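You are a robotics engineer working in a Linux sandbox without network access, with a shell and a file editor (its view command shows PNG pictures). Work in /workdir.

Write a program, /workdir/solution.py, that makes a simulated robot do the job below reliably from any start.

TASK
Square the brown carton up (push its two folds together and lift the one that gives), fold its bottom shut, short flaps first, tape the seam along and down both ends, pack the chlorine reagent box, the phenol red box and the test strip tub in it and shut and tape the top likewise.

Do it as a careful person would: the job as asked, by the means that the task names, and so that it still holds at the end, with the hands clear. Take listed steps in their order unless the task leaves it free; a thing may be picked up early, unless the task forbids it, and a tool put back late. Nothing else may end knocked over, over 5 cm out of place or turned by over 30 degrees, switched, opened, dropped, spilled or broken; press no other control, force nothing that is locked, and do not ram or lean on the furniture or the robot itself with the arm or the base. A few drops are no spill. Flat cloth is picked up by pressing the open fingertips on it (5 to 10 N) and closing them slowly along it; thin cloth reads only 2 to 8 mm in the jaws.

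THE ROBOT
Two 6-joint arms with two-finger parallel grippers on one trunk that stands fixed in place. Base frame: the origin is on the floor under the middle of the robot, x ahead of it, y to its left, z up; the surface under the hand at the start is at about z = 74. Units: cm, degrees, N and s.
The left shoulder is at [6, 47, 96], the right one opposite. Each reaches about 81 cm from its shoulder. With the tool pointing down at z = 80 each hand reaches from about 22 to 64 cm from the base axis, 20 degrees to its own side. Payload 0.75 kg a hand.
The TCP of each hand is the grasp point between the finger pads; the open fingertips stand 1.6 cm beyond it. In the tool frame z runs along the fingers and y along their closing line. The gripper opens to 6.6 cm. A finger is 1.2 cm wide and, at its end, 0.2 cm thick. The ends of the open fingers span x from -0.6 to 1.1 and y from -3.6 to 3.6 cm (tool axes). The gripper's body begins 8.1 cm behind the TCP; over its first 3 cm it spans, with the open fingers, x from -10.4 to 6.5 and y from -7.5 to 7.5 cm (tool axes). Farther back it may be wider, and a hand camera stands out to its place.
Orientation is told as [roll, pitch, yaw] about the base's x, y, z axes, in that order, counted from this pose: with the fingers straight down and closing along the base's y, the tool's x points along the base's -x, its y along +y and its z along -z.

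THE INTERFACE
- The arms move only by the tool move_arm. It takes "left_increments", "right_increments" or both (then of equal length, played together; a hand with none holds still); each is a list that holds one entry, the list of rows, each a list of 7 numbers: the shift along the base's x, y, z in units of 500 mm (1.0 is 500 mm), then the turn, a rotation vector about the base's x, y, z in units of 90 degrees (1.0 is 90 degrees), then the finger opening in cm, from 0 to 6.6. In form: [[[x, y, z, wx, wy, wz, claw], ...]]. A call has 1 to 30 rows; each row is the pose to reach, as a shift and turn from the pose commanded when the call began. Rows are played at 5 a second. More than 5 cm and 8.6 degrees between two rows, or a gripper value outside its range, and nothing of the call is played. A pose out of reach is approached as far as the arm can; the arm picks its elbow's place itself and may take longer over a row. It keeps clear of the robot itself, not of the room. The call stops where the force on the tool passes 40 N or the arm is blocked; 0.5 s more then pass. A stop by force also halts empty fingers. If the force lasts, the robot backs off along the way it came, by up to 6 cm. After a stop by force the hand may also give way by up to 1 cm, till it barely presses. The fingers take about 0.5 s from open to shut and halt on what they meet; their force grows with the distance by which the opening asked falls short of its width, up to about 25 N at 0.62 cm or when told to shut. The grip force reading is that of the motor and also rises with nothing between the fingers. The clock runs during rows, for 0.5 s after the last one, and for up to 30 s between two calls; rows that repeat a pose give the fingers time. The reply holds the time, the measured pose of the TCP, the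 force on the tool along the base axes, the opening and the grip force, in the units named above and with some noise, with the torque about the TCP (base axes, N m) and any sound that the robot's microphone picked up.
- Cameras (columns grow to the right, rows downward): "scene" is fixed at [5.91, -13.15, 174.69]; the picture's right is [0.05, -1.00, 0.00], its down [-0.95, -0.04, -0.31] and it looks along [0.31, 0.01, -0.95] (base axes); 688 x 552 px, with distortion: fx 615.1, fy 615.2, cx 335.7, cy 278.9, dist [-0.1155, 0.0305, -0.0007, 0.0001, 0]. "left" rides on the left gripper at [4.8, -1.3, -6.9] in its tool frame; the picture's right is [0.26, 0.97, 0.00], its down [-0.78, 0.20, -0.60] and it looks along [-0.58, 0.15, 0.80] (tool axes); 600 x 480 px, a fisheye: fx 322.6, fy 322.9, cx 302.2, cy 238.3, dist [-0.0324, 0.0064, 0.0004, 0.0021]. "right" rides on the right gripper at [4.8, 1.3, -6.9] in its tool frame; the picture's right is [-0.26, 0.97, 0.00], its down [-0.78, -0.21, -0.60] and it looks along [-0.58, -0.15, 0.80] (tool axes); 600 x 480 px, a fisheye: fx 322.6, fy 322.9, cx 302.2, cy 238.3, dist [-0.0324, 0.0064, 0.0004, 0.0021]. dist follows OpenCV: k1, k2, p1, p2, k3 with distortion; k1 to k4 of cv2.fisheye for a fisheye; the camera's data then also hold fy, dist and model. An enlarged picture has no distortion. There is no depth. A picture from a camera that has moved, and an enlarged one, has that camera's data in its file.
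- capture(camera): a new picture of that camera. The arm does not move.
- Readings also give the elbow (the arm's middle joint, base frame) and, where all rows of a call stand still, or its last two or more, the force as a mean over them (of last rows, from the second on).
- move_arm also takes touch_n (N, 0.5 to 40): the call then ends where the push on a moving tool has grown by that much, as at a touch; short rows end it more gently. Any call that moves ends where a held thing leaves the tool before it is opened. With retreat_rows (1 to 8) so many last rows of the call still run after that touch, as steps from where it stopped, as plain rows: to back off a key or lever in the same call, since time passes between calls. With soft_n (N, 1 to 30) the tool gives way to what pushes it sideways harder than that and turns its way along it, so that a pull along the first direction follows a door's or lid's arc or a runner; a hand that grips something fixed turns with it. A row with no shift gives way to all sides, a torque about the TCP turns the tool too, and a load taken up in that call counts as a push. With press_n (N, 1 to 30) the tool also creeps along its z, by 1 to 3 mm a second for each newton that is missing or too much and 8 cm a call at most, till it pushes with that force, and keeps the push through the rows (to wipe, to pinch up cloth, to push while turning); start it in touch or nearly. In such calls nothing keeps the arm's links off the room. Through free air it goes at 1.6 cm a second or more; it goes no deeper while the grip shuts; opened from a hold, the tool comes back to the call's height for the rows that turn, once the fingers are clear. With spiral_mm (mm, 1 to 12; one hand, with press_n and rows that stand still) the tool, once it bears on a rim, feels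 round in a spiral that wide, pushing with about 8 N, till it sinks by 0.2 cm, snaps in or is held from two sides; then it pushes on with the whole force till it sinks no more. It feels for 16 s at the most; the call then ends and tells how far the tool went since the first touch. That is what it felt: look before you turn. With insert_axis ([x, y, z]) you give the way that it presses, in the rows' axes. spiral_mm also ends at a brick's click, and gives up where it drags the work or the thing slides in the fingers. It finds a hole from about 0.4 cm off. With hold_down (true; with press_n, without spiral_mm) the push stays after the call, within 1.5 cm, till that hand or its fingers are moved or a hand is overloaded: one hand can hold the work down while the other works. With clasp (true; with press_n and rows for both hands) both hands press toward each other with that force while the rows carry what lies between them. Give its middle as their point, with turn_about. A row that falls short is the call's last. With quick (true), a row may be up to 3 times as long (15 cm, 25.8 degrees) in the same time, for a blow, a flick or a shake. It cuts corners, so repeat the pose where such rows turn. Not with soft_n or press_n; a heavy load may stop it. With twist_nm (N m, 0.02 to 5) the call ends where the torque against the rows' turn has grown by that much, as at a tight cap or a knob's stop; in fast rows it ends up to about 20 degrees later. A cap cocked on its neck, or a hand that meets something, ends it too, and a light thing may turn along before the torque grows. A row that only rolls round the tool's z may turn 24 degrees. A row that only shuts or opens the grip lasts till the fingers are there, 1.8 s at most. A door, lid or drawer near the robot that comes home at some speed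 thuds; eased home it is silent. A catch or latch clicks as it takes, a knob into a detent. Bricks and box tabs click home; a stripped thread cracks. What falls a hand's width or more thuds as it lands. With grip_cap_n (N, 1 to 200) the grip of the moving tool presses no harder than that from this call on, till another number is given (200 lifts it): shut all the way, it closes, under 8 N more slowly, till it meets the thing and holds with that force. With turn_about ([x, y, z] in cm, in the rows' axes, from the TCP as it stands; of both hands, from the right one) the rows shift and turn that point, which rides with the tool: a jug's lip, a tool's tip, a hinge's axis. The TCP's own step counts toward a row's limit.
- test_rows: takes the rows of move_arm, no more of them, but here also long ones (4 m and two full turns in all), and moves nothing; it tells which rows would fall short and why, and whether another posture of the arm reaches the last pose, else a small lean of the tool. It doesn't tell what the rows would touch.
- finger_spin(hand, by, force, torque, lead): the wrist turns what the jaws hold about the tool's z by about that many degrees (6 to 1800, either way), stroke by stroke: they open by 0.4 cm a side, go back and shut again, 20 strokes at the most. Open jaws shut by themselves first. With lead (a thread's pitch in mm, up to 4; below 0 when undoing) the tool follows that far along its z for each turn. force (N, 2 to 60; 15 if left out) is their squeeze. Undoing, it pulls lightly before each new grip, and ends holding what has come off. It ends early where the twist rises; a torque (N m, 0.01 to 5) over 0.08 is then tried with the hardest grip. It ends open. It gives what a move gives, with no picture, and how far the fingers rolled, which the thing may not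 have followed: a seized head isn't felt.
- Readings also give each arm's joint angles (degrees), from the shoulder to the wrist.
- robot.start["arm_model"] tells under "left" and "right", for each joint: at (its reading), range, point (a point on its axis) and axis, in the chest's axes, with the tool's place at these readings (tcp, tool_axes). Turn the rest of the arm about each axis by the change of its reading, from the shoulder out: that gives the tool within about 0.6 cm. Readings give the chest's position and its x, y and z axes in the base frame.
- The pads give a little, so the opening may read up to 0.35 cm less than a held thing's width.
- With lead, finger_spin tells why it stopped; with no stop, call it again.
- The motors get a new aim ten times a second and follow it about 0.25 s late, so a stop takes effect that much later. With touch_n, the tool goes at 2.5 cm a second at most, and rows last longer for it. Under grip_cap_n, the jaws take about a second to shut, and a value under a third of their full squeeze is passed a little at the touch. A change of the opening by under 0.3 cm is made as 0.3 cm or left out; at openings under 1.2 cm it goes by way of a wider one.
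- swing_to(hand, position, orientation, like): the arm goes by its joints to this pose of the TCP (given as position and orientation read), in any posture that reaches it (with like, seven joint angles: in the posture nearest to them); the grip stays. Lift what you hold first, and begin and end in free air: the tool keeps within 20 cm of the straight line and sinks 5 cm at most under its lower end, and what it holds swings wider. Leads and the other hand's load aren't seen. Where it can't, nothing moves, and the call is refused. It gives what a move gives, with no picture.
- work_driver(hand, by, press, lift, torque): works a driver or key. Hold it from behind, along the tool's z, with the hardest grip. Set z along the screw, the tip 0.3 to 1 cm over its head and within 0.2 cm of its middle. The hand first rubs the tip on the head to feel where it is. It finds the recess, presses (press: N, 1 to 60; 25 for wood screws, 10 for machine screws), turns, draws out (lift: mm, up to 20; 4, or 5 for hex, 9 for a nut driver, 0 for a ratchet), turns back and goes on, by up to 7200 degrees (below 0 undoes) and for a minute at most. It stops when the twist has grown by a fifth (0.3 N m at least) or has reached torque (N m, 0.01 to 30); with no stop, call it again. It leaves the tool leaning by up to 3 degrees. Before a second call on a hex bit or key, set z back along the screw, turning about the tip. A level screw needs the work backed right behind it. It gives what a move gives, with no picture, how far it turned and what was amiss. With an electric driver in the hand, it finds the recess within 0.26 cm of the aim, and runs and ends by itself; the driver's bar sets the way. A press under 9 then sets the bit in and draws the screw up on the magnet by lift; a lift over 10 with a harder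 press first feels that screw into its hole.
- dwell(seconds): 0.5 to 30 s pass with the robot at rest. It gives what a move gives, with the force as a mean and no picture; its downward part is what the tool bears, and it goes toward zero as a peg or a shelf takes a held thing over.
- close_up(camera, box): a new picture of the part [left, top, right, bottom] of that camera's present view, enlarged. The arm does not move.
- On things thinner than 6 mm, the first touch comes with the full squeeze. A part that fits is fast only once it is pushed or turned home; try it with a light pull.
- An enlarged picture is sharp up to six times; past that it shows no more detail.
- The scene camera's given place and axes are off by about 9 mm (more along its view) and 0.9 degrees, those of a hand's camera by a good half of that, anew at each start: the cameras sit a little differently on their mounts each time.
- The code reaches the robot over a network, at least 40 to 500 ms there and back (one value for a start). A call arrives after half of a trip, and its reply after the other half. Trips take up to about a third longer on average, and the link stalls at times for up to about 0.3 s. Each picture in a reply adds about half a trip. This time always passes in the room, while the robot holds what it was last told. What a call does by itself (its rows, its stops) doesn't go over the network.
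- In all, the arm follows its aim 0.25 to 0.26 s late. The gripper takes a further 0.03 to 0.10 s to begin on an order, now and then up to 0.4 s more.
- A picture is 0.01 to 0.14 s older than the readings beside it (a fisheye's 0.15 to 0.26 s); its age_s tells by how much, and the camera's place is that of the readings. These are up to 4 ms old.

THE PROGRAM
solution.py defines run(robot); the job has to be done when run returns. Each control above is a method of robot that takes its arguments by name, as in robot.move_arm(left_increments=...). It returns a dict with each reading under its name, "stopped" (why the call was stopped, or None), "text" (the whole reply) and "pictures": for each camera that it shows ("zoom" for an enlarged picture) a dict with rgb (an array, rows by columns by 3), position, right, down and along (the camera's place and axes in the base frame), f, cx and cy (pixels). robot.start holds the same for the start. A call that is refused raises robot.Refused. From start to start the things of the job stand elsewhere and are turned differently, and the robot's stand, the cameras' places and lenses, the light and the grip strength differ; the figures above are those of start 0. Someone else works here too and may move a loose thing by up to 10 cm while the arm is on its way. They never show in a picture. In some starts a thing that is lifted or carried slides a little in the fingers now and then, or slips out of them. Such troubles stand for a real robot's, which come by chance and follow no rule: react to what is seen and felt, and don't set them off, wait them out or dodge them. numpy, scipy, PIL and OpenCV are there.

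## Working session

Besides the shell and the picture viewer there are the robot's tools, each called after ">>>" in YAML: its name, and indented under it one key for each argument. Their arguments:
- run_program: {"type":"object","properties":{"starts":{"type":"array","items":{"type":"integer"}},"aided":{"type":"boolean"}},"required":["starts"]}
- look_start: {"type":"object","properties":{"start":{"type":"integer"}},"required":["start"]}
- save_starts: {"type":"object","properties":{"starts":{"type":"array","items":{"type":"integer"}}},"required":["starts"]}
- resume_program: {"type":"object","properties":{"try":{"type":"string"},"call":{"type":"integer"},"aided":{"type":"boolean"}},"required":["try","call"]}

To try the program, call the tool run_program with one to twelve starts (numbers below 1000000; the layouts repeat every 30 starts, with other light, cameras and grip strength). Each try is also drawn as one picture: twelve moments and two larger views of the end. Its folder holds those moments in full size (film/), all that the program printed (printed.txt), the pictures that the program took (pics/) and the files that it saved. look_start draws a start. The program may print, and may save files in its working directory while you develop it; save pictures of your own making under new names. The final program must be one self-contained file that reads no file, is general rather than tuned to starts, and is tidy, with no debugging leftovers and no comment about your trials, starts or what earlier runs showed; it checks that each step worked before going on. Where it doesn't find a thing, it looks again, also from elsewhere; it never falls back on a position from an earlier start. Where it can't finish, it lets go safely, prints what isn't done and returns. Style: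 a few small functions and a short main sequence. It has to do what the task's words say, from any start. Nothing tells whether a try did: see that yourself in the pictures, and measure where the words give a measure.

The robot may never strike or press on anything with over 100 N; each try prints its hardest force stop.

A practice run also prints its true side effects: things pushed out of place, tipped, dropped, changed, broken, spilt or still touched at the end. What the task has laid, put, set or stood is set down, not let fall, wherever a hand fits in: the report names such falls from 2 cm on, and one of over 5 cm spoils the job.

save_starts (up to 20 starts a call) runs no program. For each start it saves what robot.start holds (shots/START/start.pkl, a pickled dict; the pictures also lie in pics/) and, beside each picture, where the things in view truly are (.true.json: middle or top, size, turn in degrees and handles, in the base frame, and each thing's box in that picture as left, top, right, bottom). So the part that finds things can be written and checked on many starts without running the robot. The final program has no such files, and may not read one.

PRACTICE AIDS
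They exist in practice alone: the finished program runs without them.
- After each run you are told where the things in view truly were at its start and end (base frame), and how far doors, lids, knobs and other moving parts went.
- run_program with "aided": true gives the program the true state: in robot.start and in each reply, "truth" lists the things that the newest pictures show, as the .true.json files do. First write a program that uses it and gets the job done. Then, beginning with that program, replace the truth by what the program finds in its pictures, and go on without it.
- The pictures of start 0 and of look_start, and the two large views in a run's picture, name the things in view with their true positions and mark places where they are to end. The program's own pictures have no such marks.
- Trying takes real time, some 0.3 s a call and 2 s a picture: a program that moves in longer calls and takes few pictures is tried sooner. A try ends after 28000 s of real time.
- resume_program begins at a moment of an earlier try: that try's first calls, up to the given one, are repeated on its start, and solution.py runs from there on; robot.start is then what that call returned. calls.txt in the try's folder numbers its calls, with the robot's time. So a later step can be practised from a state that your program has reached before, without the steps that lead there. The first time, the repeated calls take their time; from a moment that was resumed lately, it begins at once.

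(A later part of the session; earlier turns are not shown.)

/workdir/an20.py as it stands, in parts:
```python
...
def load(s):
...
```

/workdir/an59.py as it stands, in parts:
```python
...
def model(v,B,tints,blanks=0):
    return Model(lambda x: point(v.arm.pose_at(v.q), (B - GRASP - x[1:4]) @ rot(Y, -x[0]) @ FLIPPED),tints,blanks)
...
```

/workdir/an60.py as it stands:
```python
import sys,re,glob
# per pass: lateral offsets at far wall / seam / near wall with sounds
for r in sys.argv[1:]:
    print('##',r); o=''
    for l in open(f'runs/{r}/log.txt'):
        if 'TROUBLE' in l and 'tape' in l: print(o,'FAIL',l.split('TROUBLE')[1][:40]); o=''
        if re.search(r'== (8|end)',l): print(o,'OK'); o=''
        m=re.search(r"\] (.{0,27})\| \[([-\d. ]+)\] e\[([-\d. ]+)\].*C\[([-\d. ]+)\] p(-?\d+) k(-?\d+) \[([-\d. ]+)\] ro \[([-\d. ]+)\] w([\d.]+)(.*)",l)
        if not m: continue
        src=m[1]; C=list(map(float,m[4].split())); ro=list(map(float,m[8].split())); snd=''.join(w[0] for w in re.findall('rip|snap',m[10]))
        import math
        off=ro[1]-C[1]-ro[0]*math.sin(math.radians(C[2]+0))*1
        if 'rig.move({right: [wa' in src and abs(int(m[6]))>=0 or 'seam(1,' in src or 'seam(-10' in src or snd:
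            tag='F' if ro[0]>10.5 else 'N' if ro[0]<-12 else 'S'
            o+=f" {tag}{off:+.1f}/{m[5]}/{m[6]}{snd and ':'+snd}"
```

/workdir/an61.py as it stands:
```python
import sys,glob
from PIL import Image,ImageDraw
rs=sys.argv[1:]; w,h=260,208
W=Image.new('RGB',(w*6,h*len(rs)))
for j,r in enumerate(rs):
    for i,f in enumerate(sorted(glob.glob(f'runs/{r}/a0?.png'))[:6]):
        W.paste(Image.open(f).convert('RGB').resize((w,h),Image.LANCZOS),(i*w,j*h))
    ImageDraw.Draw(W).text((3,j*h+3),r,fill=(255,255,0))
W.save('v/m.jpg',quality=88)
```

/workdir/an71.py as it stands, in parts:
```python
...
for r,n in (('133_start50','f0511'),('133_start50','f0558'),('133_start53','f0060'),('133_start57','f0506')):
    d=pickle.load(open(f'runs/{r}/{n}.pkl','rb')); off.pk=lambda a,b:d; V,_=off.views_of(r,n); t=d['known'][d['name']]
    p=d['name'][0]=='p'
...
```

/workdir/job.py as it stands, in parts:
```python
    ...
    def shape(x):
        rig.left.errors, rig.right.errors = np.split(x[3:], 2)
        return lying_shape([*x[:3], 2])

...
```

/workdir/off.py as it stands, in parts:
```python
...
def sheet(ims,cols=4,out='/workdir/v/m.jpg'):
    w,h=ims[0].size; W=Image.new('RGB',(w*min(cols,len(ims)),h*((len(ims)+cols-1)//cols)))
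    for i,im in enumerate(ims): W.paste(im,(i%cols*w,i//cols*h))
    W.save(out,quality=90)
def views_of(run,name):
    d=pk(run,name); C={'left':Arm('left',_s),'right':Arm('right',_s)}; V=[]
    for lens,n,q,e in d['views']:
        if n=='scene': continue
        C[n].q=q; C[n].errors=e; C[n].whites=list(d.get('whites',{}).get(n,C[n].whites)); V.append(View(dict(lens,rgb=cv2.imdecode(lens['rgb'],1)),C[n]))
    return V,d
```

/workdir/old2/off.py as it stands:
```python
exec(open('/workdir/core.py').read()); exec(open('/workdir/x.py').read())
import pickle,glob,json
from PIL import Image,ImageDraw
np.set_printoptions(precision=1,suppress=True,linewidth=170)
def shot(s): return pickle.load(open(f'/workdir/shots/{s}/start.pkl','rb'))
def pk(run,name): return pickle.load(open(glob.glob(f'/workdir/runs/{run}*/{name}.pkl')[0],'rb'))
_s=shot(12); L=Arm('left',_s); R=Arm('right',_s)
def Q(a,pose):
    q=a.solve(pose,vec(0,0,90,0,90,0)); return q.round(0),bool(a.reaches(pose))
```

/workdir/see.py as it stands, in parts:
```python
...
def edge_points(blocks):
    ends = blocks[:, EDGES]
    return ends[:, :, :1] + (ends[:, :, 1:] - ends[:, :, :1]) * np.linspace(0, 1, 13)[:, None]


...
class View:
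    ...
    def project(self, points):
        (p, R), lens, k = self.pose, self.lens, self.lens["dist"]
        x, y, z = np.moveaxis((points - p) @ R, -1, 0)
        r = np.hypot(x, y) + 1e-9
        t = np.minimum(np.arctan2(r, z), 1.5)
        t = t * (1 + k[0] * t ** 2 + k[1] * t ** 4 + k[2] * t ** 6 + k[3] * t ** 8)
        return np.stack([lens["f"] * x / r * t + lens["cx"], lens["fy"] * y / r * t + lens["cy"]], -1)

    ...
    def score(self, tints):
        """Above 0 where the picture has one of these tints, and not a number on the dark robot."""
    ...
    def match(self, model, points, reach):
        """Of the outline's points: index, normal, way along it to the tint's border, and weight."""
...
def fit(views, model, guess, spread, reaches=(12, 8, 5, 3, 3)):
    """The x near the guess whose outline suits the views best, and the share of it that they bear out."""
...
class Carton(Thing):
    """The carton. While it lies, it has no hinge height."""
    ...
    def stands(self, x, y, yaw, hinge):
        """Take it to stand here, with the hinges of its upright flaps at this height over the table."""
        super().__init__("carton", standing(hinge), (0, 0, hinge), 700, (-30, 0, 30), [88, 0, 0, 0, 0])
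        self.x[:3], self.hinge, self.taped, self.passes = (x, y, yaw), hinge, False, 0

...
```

View /workdir/v/m.jpg

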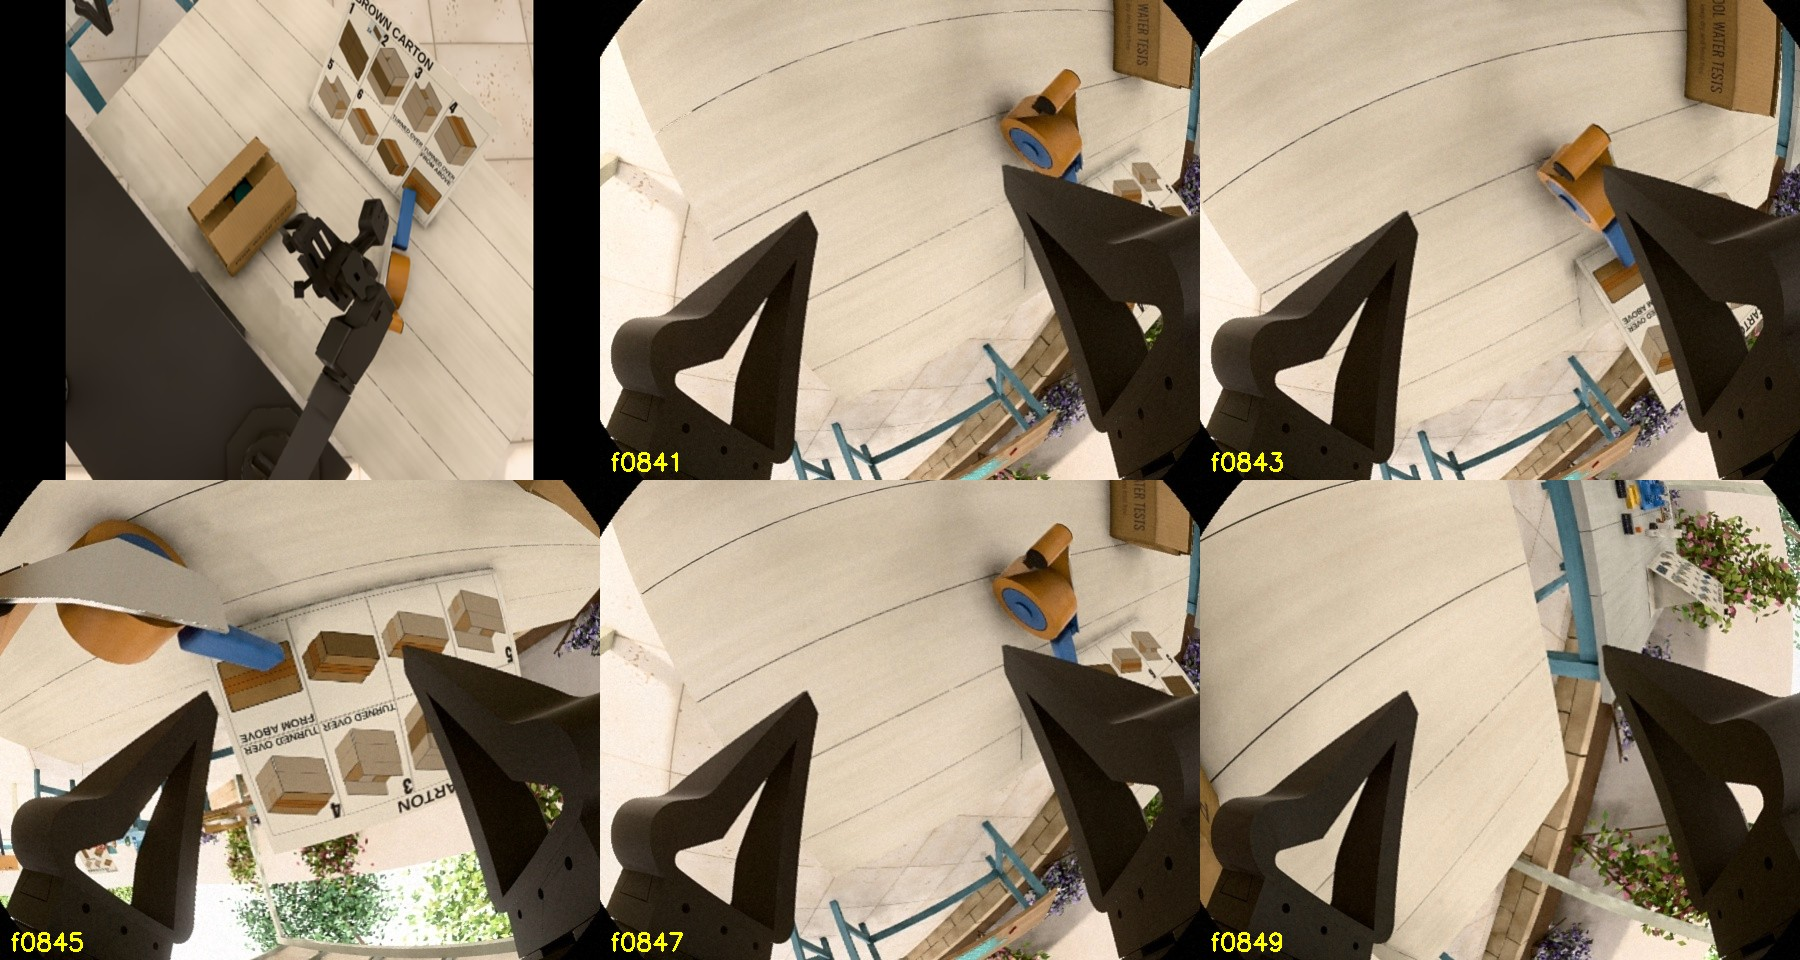

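```bash
cd /workdir; echo 125; awk -F'[][]' '$2>=230&&$2<=450' runs/137_start125/log.txt | cut -c1-175 | head -40; echo; ./tl 137_start125 512 527 150; echo; ./tl 137_start125 946 956 150;  echo 126; awk -F'[][]' '$2>=530&&$2<=600' runs/137_start126/log.txt | grep -E 'phenol|TROUB' | cut -c1-150; ./tl 137_start126 780 806 150; echo 137; python3 an60.py 137_start137 | cut -c1-250
```

```text
125
[230] find carton lr [44.5 -1.1 -0.6 0.4] err [-0 -0.7 -0.6] s0.75 moved 1.5 W=8 rb=1
[264] find carton lr [45.6 -1.1 -3.1 -5.9] err [-0 -0.6 -1.1] s0.76 moved 1.1 W=8 lb=1 rb=1 loosl=-0.23 loosr=0.36 loosl=0.10
[287] find carton lr [45.3 1 -3.2 32] err [-0.5 -0.3 -0.2] s0.74 moved 2.1 W=32 lb=1 rb=1 stopl=-0.28
[290] stayed True 0.62 [0.6 0.1 -0 0]
[312] find carton lr [45.4 1.1 -3.3 90.3] err [0 -0.5 -1.3] s0.85 moved 0.2 W=90 lb=1 rb=1 stopl=-0.29
[312] == 4 stand the carton bottom up t=503
[316] find carton lr [45.3 1.1 -3.5 90.2] err [-0.1 -0.5 -1.5] s0.86 moved 0.1 W=90 lb=1 rb=1
[320] stayed True 0.65 [0.5 0.4 -1 -0.1]
[333] find carton lr [38.9 0.3 -0.4 85.2 0.5 3.2 1.7 0.4] err [-0.3 -0.5 -1.9] s0.77 moved 0.3 W=88 lb=1 rb=1
[350] find carton lr [39.1 0.4 -0.5 82.3 1.5 -0.6 1.2 0.3] err [-0.3 -0.2 -2.3] s0.78 moved 0.4 W=88 bt=1 lb=1 rb=1
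[354] stayed True 0.63 [0.3 -0 0 0.2 0 0 0 -0]
[367] find carton lr [38.9 0.3 1.2 84.1 -0.7 2.9 -0.8 6.3] err [-0.5 -0.3 -0.8] s0.74 moved 0.3 W=88 bt=1 lb=1 rb=1
[385] find carton lr [39.3 0.1 -2 87.7 1 4.5 0.5 0.2] err [-0.3 -0.5 -2.2] s0.81 moved 0.3 W=90 bt=1 lb=1 rb=1
[385] == 5 fold the short bottom flaps t=672
[389] find carton lr [39.2 0.2 -2.1 85.8 1.5 1.9 0.5 0.3] err [-0.3 -0.4 -2.3] s0.80 moved 0.1 W=90 bt=1 lb=1 rb=1
[392] stayed True 0.42 [-0.2 0.3 1.8 0.1 -0 -0.1 0 0]
[397] STOP stopped in row 27 (right hand): the force on the tool passed its limit at 44 N (the readings are from after the stop); the command
[397] TROUBLE stopped in row 27 (right hand): the force on the tool passed its limit at 44 N (the readings are from after the stop); the commanded pose is now the measured one
[397] L[42.4 9.4 92.8] e[0 0 0] F[-7 8 1] w0.0 R[41.2 -8.4 93.1] e[0 0 0] F[-6 -7 2] w0.0 C[33.8, 2.3, 86.6] y-91 t90 W=84 bb=-6 bt=8 fb=-6 ft=-2 lb=60 rb=64
[407] find carton lr [44 2.3 -3.3 83.4 32.7 36.9 -3.7 -6.3] err [-0.2 -0.7 -2.3] s0.80 moved 5.2 W=84 bb=-6 bt=1 fb=-6 ft=-1 lb=32 rb=34
[420] find carton lr [38.4 -0.1 -1.6 82.6 30.6 37.4 -7.1 -1.2] err [-0.3 -0.6 -2.1] s0.71 moved 0.6 W=85 bb=-6 bt=1 fb=-3 lb=32 rb=34
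[432] find carton lr [37.9 -0.4 0.5 85.9 88 88 -10.6 -3] err [-0.5 -0.7 -0.8] s0.59 moved 0.5 W=87 bb=-6 fb=-6 ft=1 lb=94 rb=96
[432] == 6 fold the long bottom flaps t=777
[436] find carton lr [37.9 -0.2 0.8 83.9 88 88 -10.9 -6.9] err [-0.5 -0.5 -0.5] s0.59 moved 0.3 W=87 bb=-6 fb=-6 ft=1 lb=94 rb=96
[439] stayed True 0.58 [-0 0 0.2 0 0 0 0.3 0.3]
[450] find carton lr [36.1 -7.3 75.4 90 88 88 -10.2 0.4] err [-0.5 -0.4 -3.8] s0.84 moved 0.5 W=87 bb=-6 fb=-3 ft=2 lb=85 rb=88

[512] [14.2 0.9 -5.3] e[0.3 -0.1 0.2] F16 C[-0.2 0.4 1.4] p49 k-1 ro [12.8 1.6 -5.8] w2.18
[513] [11.1 0.7 -5.7] e[0.6 -0.3 -0.2] F23 C[-0.6 0.2 0.4] p49 k6 ro [12 1.4 -6.8] w2.34
[514] [10.9 1.1 -2.7] e[0.4 0.1 -0.2] F14 C[-0.7 0.2 0.6] p50 k6 ro [11.9 1.9 -3.7] w2.34
[515] [10.7 1 -0.2] e[0.2 0 -0.2] F15 C[-0.8 0.2 0.6] p50 k6 ro [11.8 1.8 -1.1] w2.34
[516] [13.1 1 0.1] e[0.1 0 0.1] F17 C[-0.7 0.2 0.6] p49 k-0 ro [12.1 1.6 -0.8] w2.17
[517] [6.3 -17.9 6] e[-0.2 0.1 0] F8 C[-0.7 0.2 0.6] p50 k-1 ro [5.5 -17.4 4.7] w2.17
[519] [6.2 -17.9 5.9] e[-0.3 0.1 -0.1] F7 C[-0.7 0.4 0.1] p50 k-1 ro [5.5 -17.2 4.6] w2.17
[520] [13.6 -41.2 9.3] e[-0.2 0 0] F3 C[-0.7 0.4 0.1] p50 k-1 ro [-0.4 -41.4 -5.2] w2.17
[522] [13.6 -41.2 9] e[-0.2 0 -0.3] F5 C[-0.7 0.4 0.1] p50 k-1 ro [23.8 -31.8 -5.6] w2.17
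[523] [22.5 -54.3 2.9] e[-0.3 -0 0.1] F2 C[-0.7 0.4 0.1] p50 k-1 ro [39.3 -47.3 -5.9] w2.17
[524] [21.9 -54.8 -9.8] e[0.1 0.1 0.5] F7 C[-0.7 0.4 0.1] p28 k-1 ro [39.7 -47.3 -14.7] w2.18
[525] [20.2 -55.5 -15.1] e[-0.2 0.2 0.2] F6 C[-0.7 0.4 0.1] p0 k-1 ro [38.3 -47.9 -14.7] w2.17
[526] [20.2 -55.4 -15.1] e[-0.2 0.2 0.1] F2 C[-0.7 0.4 0.1] p0 k-2 ro [38.3 -48.2 -14.7] w6.56
[527] [20.3 -55.5 -3.1] e[-0.1 0.2 0.1] F7 C[-0.7 0.4 0.1] p0 k-1 ro [38.3 -48.2 -14.7] w6.56
[527] TROUBLE the tape does not stick to the far end [tape, lay_strip, tape_far_end]
[527] L[28.2 5.8 99] e[0 0.2 0.3] F[0 -3 -0] w4.8 R[40.5 -65.5 88.6] e[-0.1 0.2 0.1] F[1 -1 -6] C[34.2, -13.4, 86.6] y-16 t90 W=92 bb=53 bt=1 fb=53 lb

[946] [6.3 -18.2 5.5] e[-0.2 -0.2 -0.5] F9 C[-0.5 0.1 0.8] p53 k0 ro [6.2 -16.2 4.4] w2.17
[948] [6.3 -18.4 12.8] e[-0.2 -0.4 -0.2] F10 C[-0.6 0.4 1.2] p52 k0 ro [6.2 -16.4 11.6] w2.17
[949] [11.7 -41.5 16.3] e[-0.1 -0.1 -0.2] F1 C[-0.6 0.4 1.2] p53 k0 ro [-0.9 -41.5 0.8] w2.17
[951] [11.9 -41.5 16.3] e[0.1 -0.2 -0.2] F4 C[-0.6 0.4 1.2] p54 k-0 ro [22 -33.7 0.4] w2.17
[952] [20.7 -54.7 9.7] e[-0.3 -0.1 -0.2] F1 C[-0.6 0.4 1.2] p53 k0 ro [37.2 -48.5 -0.8] w2.17
[953] [20.2 -55.3 -2.8] e[0.3 -0.2 0.3] F4 C[-0.6 0.4 1.2] p24 k-0 ro [38.7 -48.4 -7.4] w2.18
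[954] [18.5 -55.9 -7.3] e[0 -0 0.8] F30 C[-0.6 0.4 1.2] p0 k-0 ro [37.1 -48.6 -7.5] w2.17
[955] [18.2 -55.8 -8.4] e[-0.3 0.1 -0.4] F3 C[-0.6 0.4 1.2] p-0 k0 ro [37.1 -48.6 -7.5] w6.57
[956] [18.6 -56 3.8] e[-0 -0.1 -0.2] F6 C[-0.6 0.4 1.2] p-0 k0 ro [37.1 -48.6 -7.4] w6.57
[956] TROUBLE the tape does not stick to the far end [tape, lay_strip, tape_far_end]
[956] L[29.9 5.2 98.3] e[0.2 0 1] F[1 -4 -1] w4.81 R[40.7 -65.8 88.3] e[-0.1 -0.1 -0.2] F[1 -1 -6] C[39.4, 1.2, 79.2] y-14 t90 W=92 bb=90 bt=53 fb=90 
126
[533] NOT FOUND phenol red box 0.0 [27.1 26.1 -1]
[535] find phenol l [27.3 26 359] err [0.2 -0.1 0] s0.83 moved 0.2
[541] find phenol lll [27.2 26.1 359.6] err [0.1 0 0.6] s0.96 moved 0.2
[555] find phenol l [27.1 26.1 359.6] err [0 0 0.6] s0.93 moved 0.1
[560] TROUBLE the phenol red box is not in the hand ['pack', '__enter__', 'holding']
[572] NOT FOUND phenol red box 0.0 [28.3 19.1 0]
[574] find phenol l [28.6 19.2 356.6] err [0.3 0.1 -3.4] s0.85 moved 7.1
[580] find phenol lll [28.5 19.2 361] err [0.2 0.1 1] s0.95 moved 0.1
[594] find phenol l [28.3 19.2 361.1] err [0 0.1 1.1] s0.92 moved 0.2
[780] [9.3 1.2 -1] e[-1.1 0.2 -1] F20 C[-0.1 0.1 -0.6] p45 k10 ro [12.7 -0.2 -1.3] w2.53
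[781] [12.6 1.1 -0.5] e[-0.4 0.1 -0.5] F15 C[-0.1 0.1 -0.6] p47 k1 ro [12.7 -0.3 -1.1] w2.21
[782] [8.6 1 3] e[-0.6 -0.3 -0.7] F16 C[-0.1 0.1 -0.6] p47 k1 ro [8.8 -0.1 2.4] w2.18
[786] [1.3 1.1 2.2] e[0.3 -0.2 -0] F12 C[-0.1 0.1 -0.6] p43 k-1 ro [1.1 -1.4 1.8] w2.18 [snap, rip, rip]
[788] [-10.7 0.7 0.7] e[-0.7 -0.6 -1.5] F10 C[-0.1 0.1 -0.6] p28 k-1 ro [-11.3 -6.1 1.9] w2.18 [snap]
[793] [-12.4 0.6 0.5] e[-0.8 -0.7 -1.7] F10 C[-0.1 0.2 -0.4] p31 k-1 ro [-13.1 -5.4 1.4] w2.18
[794] [-12.2 1.2 2] e[-0.6 -0.1 -0.8] F10 C[-0.1 0.2 -0.4] p35 k-0 ro [-12.6 -3.7 2.3] w2.18
[795] [-14.7 1.2 1.4] e[-1.1 -0.1 -0.8] F9 C[-0.1 0.2 -0.4] p36 k-1 ro [-15.4 -3.3 1.1] w2.18
[796] [-7.6 -18 5.4] e[-0.8 -0 -0.6] F8 C[-0.1 0.2 -0.4] p37 k-1 ro [-8.1 -22.2 5.5] w2.18
[798] [-7.5 -18 12.4] e[-0.7 -0 -0.6] F12 C[-0.3 0.5 0.1] p38 k-0 ro [-7.9 -21.9 12.4] w2.18
[799] [9.9 -41.9 16] e[-0.4 0.2 -0.5] F11 C[-0.3 0.5 0.1] p46 k-1 ro [-5.2 -41.8 3.1] w2.18
[801] [10.2 -41.8 15.9] e[-0.1 0.2 -0.6] F7 C[-0.3 0.5 0.1] p46 k-0 ro [19.9 -30.9 3] w2.18
[802] [24 -58.5 9.3] e[-0.6 0.1 -0.7] F6 C[-0.3 0.5 0.1] p47 k-1 ro [40.2 -50.9 1.9] w2.18
[803] [23.3 -59 -3] e[-0.3 0.2 -0] F8 C[-0.3 0.5 0.1] p27 k-1 ro [40 -51 -7.5] w2.18
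[804] [22 -59.8 -8.1] e[-0.4 0.3 -0.1] F16 C[-0.3 0.5 0.1] p1 k-1 ro [38.8 -51.6 -7.5] w2.18
[805] [22 -59.7 -8.1] e[-0.4 0.4 -0.1] F1 C[-0.3 0.5 0.1] p1 k-1 ro [38.8 -51.6 -7.5] w6.59
[806] [22.1 -59.8 3.6] e[-0.3 0.4 -0.4] F5 C[-0.3 0.5 0.1] p1 k-1 ro [38.8 -51.6 -7.5] w6.59
[806] TROUBLE the tape does not stick to the seam [tape, lay_strip, tape_seam]
[806] L[42.8 5.7 98.6] e[0.4 0 0.8] F[2 -2 -2] w0.0 R[45.7 -69.8 88.1] e[-0.2 0.4 -0.4] F[0 -1 -5] C[37.9, 1.0, 79.2] y-12 t90 W=90 bb=90 bt=90 fb=90 
137
## 137_start137
 F-0.3/47/6:r F+0.1/48/6:r S-0.4/47/-0:rrrr S+0.1/46/-1:rrr S+0.1/45/-0:r N+0.6/45/-1:r N+0.3/44/-7:r N+0.0/43/-8:r S-18.8/48/-3:s OK
 F+0.3/48/6:r F+0.2/48/6:rsr F+0.4/48/6:r S+0.0/46/-1:rrrr S-0.1/47/-1:rrr N+0.5/46/-6:r N+0.7/46/-7:rsr S-18.7/48/-3:s OK
```

```bash
cd /workdir; python3 an61.py 137_start{125,126,137,122}
```

```text
(no output)
```

View /workdir/v/m.jpg

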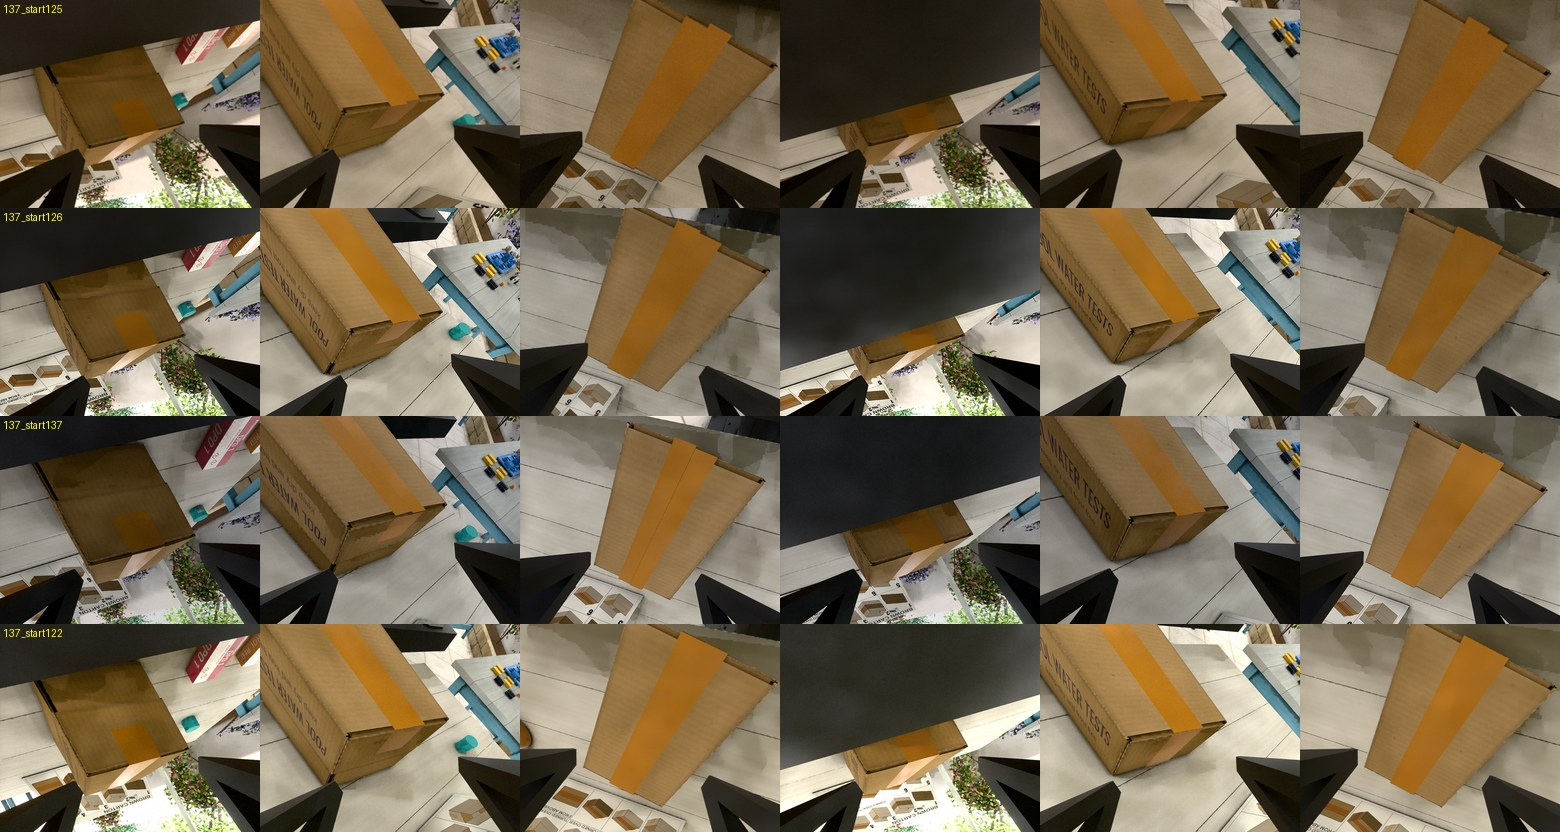

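```bash
cd /workdir; grep calib runs/137_start*/log.txt | cut -c1-200; cat > an74.py <<'E'
from off import *
import off,sys
ims=[]
for a in sys.argv[1:]:
    r,n=a.split(':'); d=pickle.load(open(f'runs/{r}/{n}.pkl','rb')); off.pk=lambda a,b:d; V,_=off.views_of(r,n)
    th=Carton()
    if d['hinge']: th.stands(0,0,0,d['hinge'])
    th.x=d['x'].copy(); x,s=fit(V,th.model,th.x,th.spread); print(a,x,s,[v.arm.whites[0].round() for v in V],[np.median(v.arm.whites[:15],axis=0).round() for v in V])
    for v in V:
        im=np.clip(v.lens['rgb']*1.4,0,255).astype(np.uint8); sc=v.score(th.model.tints)
        m=(sc>0).astype(np.uint8); im[cv2.dilate(m,np.ones((2,2)))>m]=(0,255,255); h=v.hidden.astype(np.uint8); im[cv2.dilate(h,np.ones((2,2)))>h]=(255,0,255)
        P=edge_points(th.model.shape(x)); i,nn,w,_=v.match(th.model,P,3); px=v.project(P).reshape(-1,2)[i]
        for p,ww in zip(px,w): cv2.circle(im,(int(p[0]+.5),int(p[1]+.5)),2,(0,255,0) if abs(ww)<2.5 else (255,0,0),-1)
        ims.append(Image.fromarray(im).resize((900,720)))
sheet(ims,2)
E
python3 an74.py 137_start125:f0389 137_start125:f0436
```

```text
runs/137_start100/log.txt:[45] calib 0.97 17 L [0.3 -0.3 -0.5 -0.8 0.2 -0 -0.2 -0.7 -0 1.2 -1 2 0.2 0.1 -0.5] R [-0.4 -0.2 0.2 -0.4 -0.1 0 0.2 -0.1 -0.1 0.5 -1.7 0.7 -0.2 -0.1 -0]
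runs/137_start106/log.txt:[50] calib 0.97 20 L [0.4 0.2 -0.1 0.2 0.5 0.1 0 -0.3 -0.2 0.6 -0.6 -3 -0.1 0.1 -0.3] R [-0.2 -0.1 0.8 -0.2 -0.6 0 -0.2 0.2 -0.1 0.2 0.4 0.2 0.1 -0.1 0.3]
runs/137_start112/log.txt:[40] calib 0.99 15 L [0.6 -0.1 0.3 -0.9 -0.4 0 -0.1 -0.5 0.2 0.5 2.3 -1.9 -0.1 0.2 -0.5] R [0.3 0.1 -1 0 -0.3 0 -0.3 -0.2 0.4 2.7 2.1 1 0.1 -0.2 0.1]
runs/137_start122/log.txt:[51] calib 0.98 20 L [-0.5 0.6 0.7 -0.5 0.1 0 -0.4 -0.5 0.4 1.9 0.3 -1.5 0.3 -0.2 -0.5] R [-0.3 0 0.6 -0.4 0.5 -0.1 0.3 -0 0 -2.4 0.2 -2.2 -0.3 0.2 0.1]
runs/137_start125/log.txt:[43] calib 0.98 16 L [-0 0.6 0.2 -0.6 0.2 -0 -0.2 -0.6 0.8 1.7 2.4 -1.5 0.7 -0.4 -0.6] R [-0.3 -0.4 0.3 -0.3 -0.3 0.1 1.4 0.1 0.2 -7.7 -0.2 0.5 -0.7 0.4 0.3]
runs/137_start126/log.txt:[45] calib 0.99 17 L [-0 -0.2 0.3 -0.1 -0.2 0.1 -0.8 -0.6 0.1 1.3 0.8 -3.4 0.1 -0.2 -0.4] R [0.8 -0.1 0.1 -0.9 0.4 -0 -0.5 0.1 -0.5 1.6 -1.1 -1.7 -0.1 0.2 -0]
runs/137_start129/log.txt:[52] calib 0.93 21 L [-0.1 -0 -0.2 0.5 -0.4 -0.1 0 -0.2 -0.5 4.3 -0.4 2.6 0.4 -0.1 -0.4] R [0.2 0.4 0.2 0.2 0 -0.1 0.9 0 0.5 -7.1 1.6 -3 -0.4 0.2 0.2]
runs/137_start133/log.txt:[45] calib 0.98 17 L [0.1 0.1 -0.3 -0.3 -0.2 -0 -1 -0.6 0.4 3.7 0.9 -0.4 0.4 0.1 -0.3] R [0.7 0.1 -0.4 0.6 -0.4 -0 -0 0 -0 -1 -0.1 -1.3 -0.4 -0.1 0.2]
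runs/137_start137/log.txt:[41] calib 0.99 15 L [0.6 0.4 -0.4 -0.5 0.2 -0.1 0.7 0.4 0.3 -3.7 0.6 1.1 -0.2 -0.2 -0.3] R [-0.7 0.3 0.5 -0.4 -0.4 0 0.2 -0.3 -0.3 0.9 1.7 2 0.2 0.1 -0.2]
runs/137_start139/log.txt:[30] calib 0.97 10 L [-0.4 -0.1 -0.5 -0.1 -0.2 -0.1 0.3 -0.2 -0 -1 -0.1 2.3 -0.1 0 -0.5] R [-0.2 0.3 0.1 0.1 0 -0.1 0.1 -0.2 -0.1 -0.2 1.1 -2.7 0.1 -0.1 -0.3]
runs/137_start154/log.txt:[42] calib 0.99 16 L [-0.3 -0.2 0.2 -0.2 -0 0.3 -0.8 -0.2 0.1 4.3 -2.1 -7.9 -0.1 0.1 -0.4] R [0.5 0 -0.6 0.2 -0.4 0.2 -1 0.1 0.1 1.5 1 5.8 0.1 -0.2 0.3]
runs/137_start51/log.txt:[45] calib 0.95 17 L [0.3 0.1 -1.3 -0.2 -0.3 -0 -0 -0.4 -0.1 0.1 2.4 0.2 -0.1 0.2 -0.5] R [-0.5 0.6 0.3 -0.1 -0.1 -0.2 -0.4 0.1 -0 1.3 1.8 -3 0.1 -0.2 0.1]
137_start125:f0389 [39.22  0.39 -2.18 84.31  0.88 -0.37 -0.71  1.27] 0.7849124474950897 [array([135., 123., 103.], dtype=float32), array([139., 126., 105.], dtype=float32)] [array([132., 120., 100.], dtype=float32), array([148., 135., 115.], dtype=float32)]
137_start125:f0436 [ 37.94  -0.28   0.77  84.64  88.    88.   -10.51  -7.08] 0.6023329409571397 [array([135., 123., 103.], dtype=float32), array([139., 126., 105.], dtype=float32)] [array([132., 120., 100.], dtype=float32), array([148., 135., 115.], dtype=float32)]
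```

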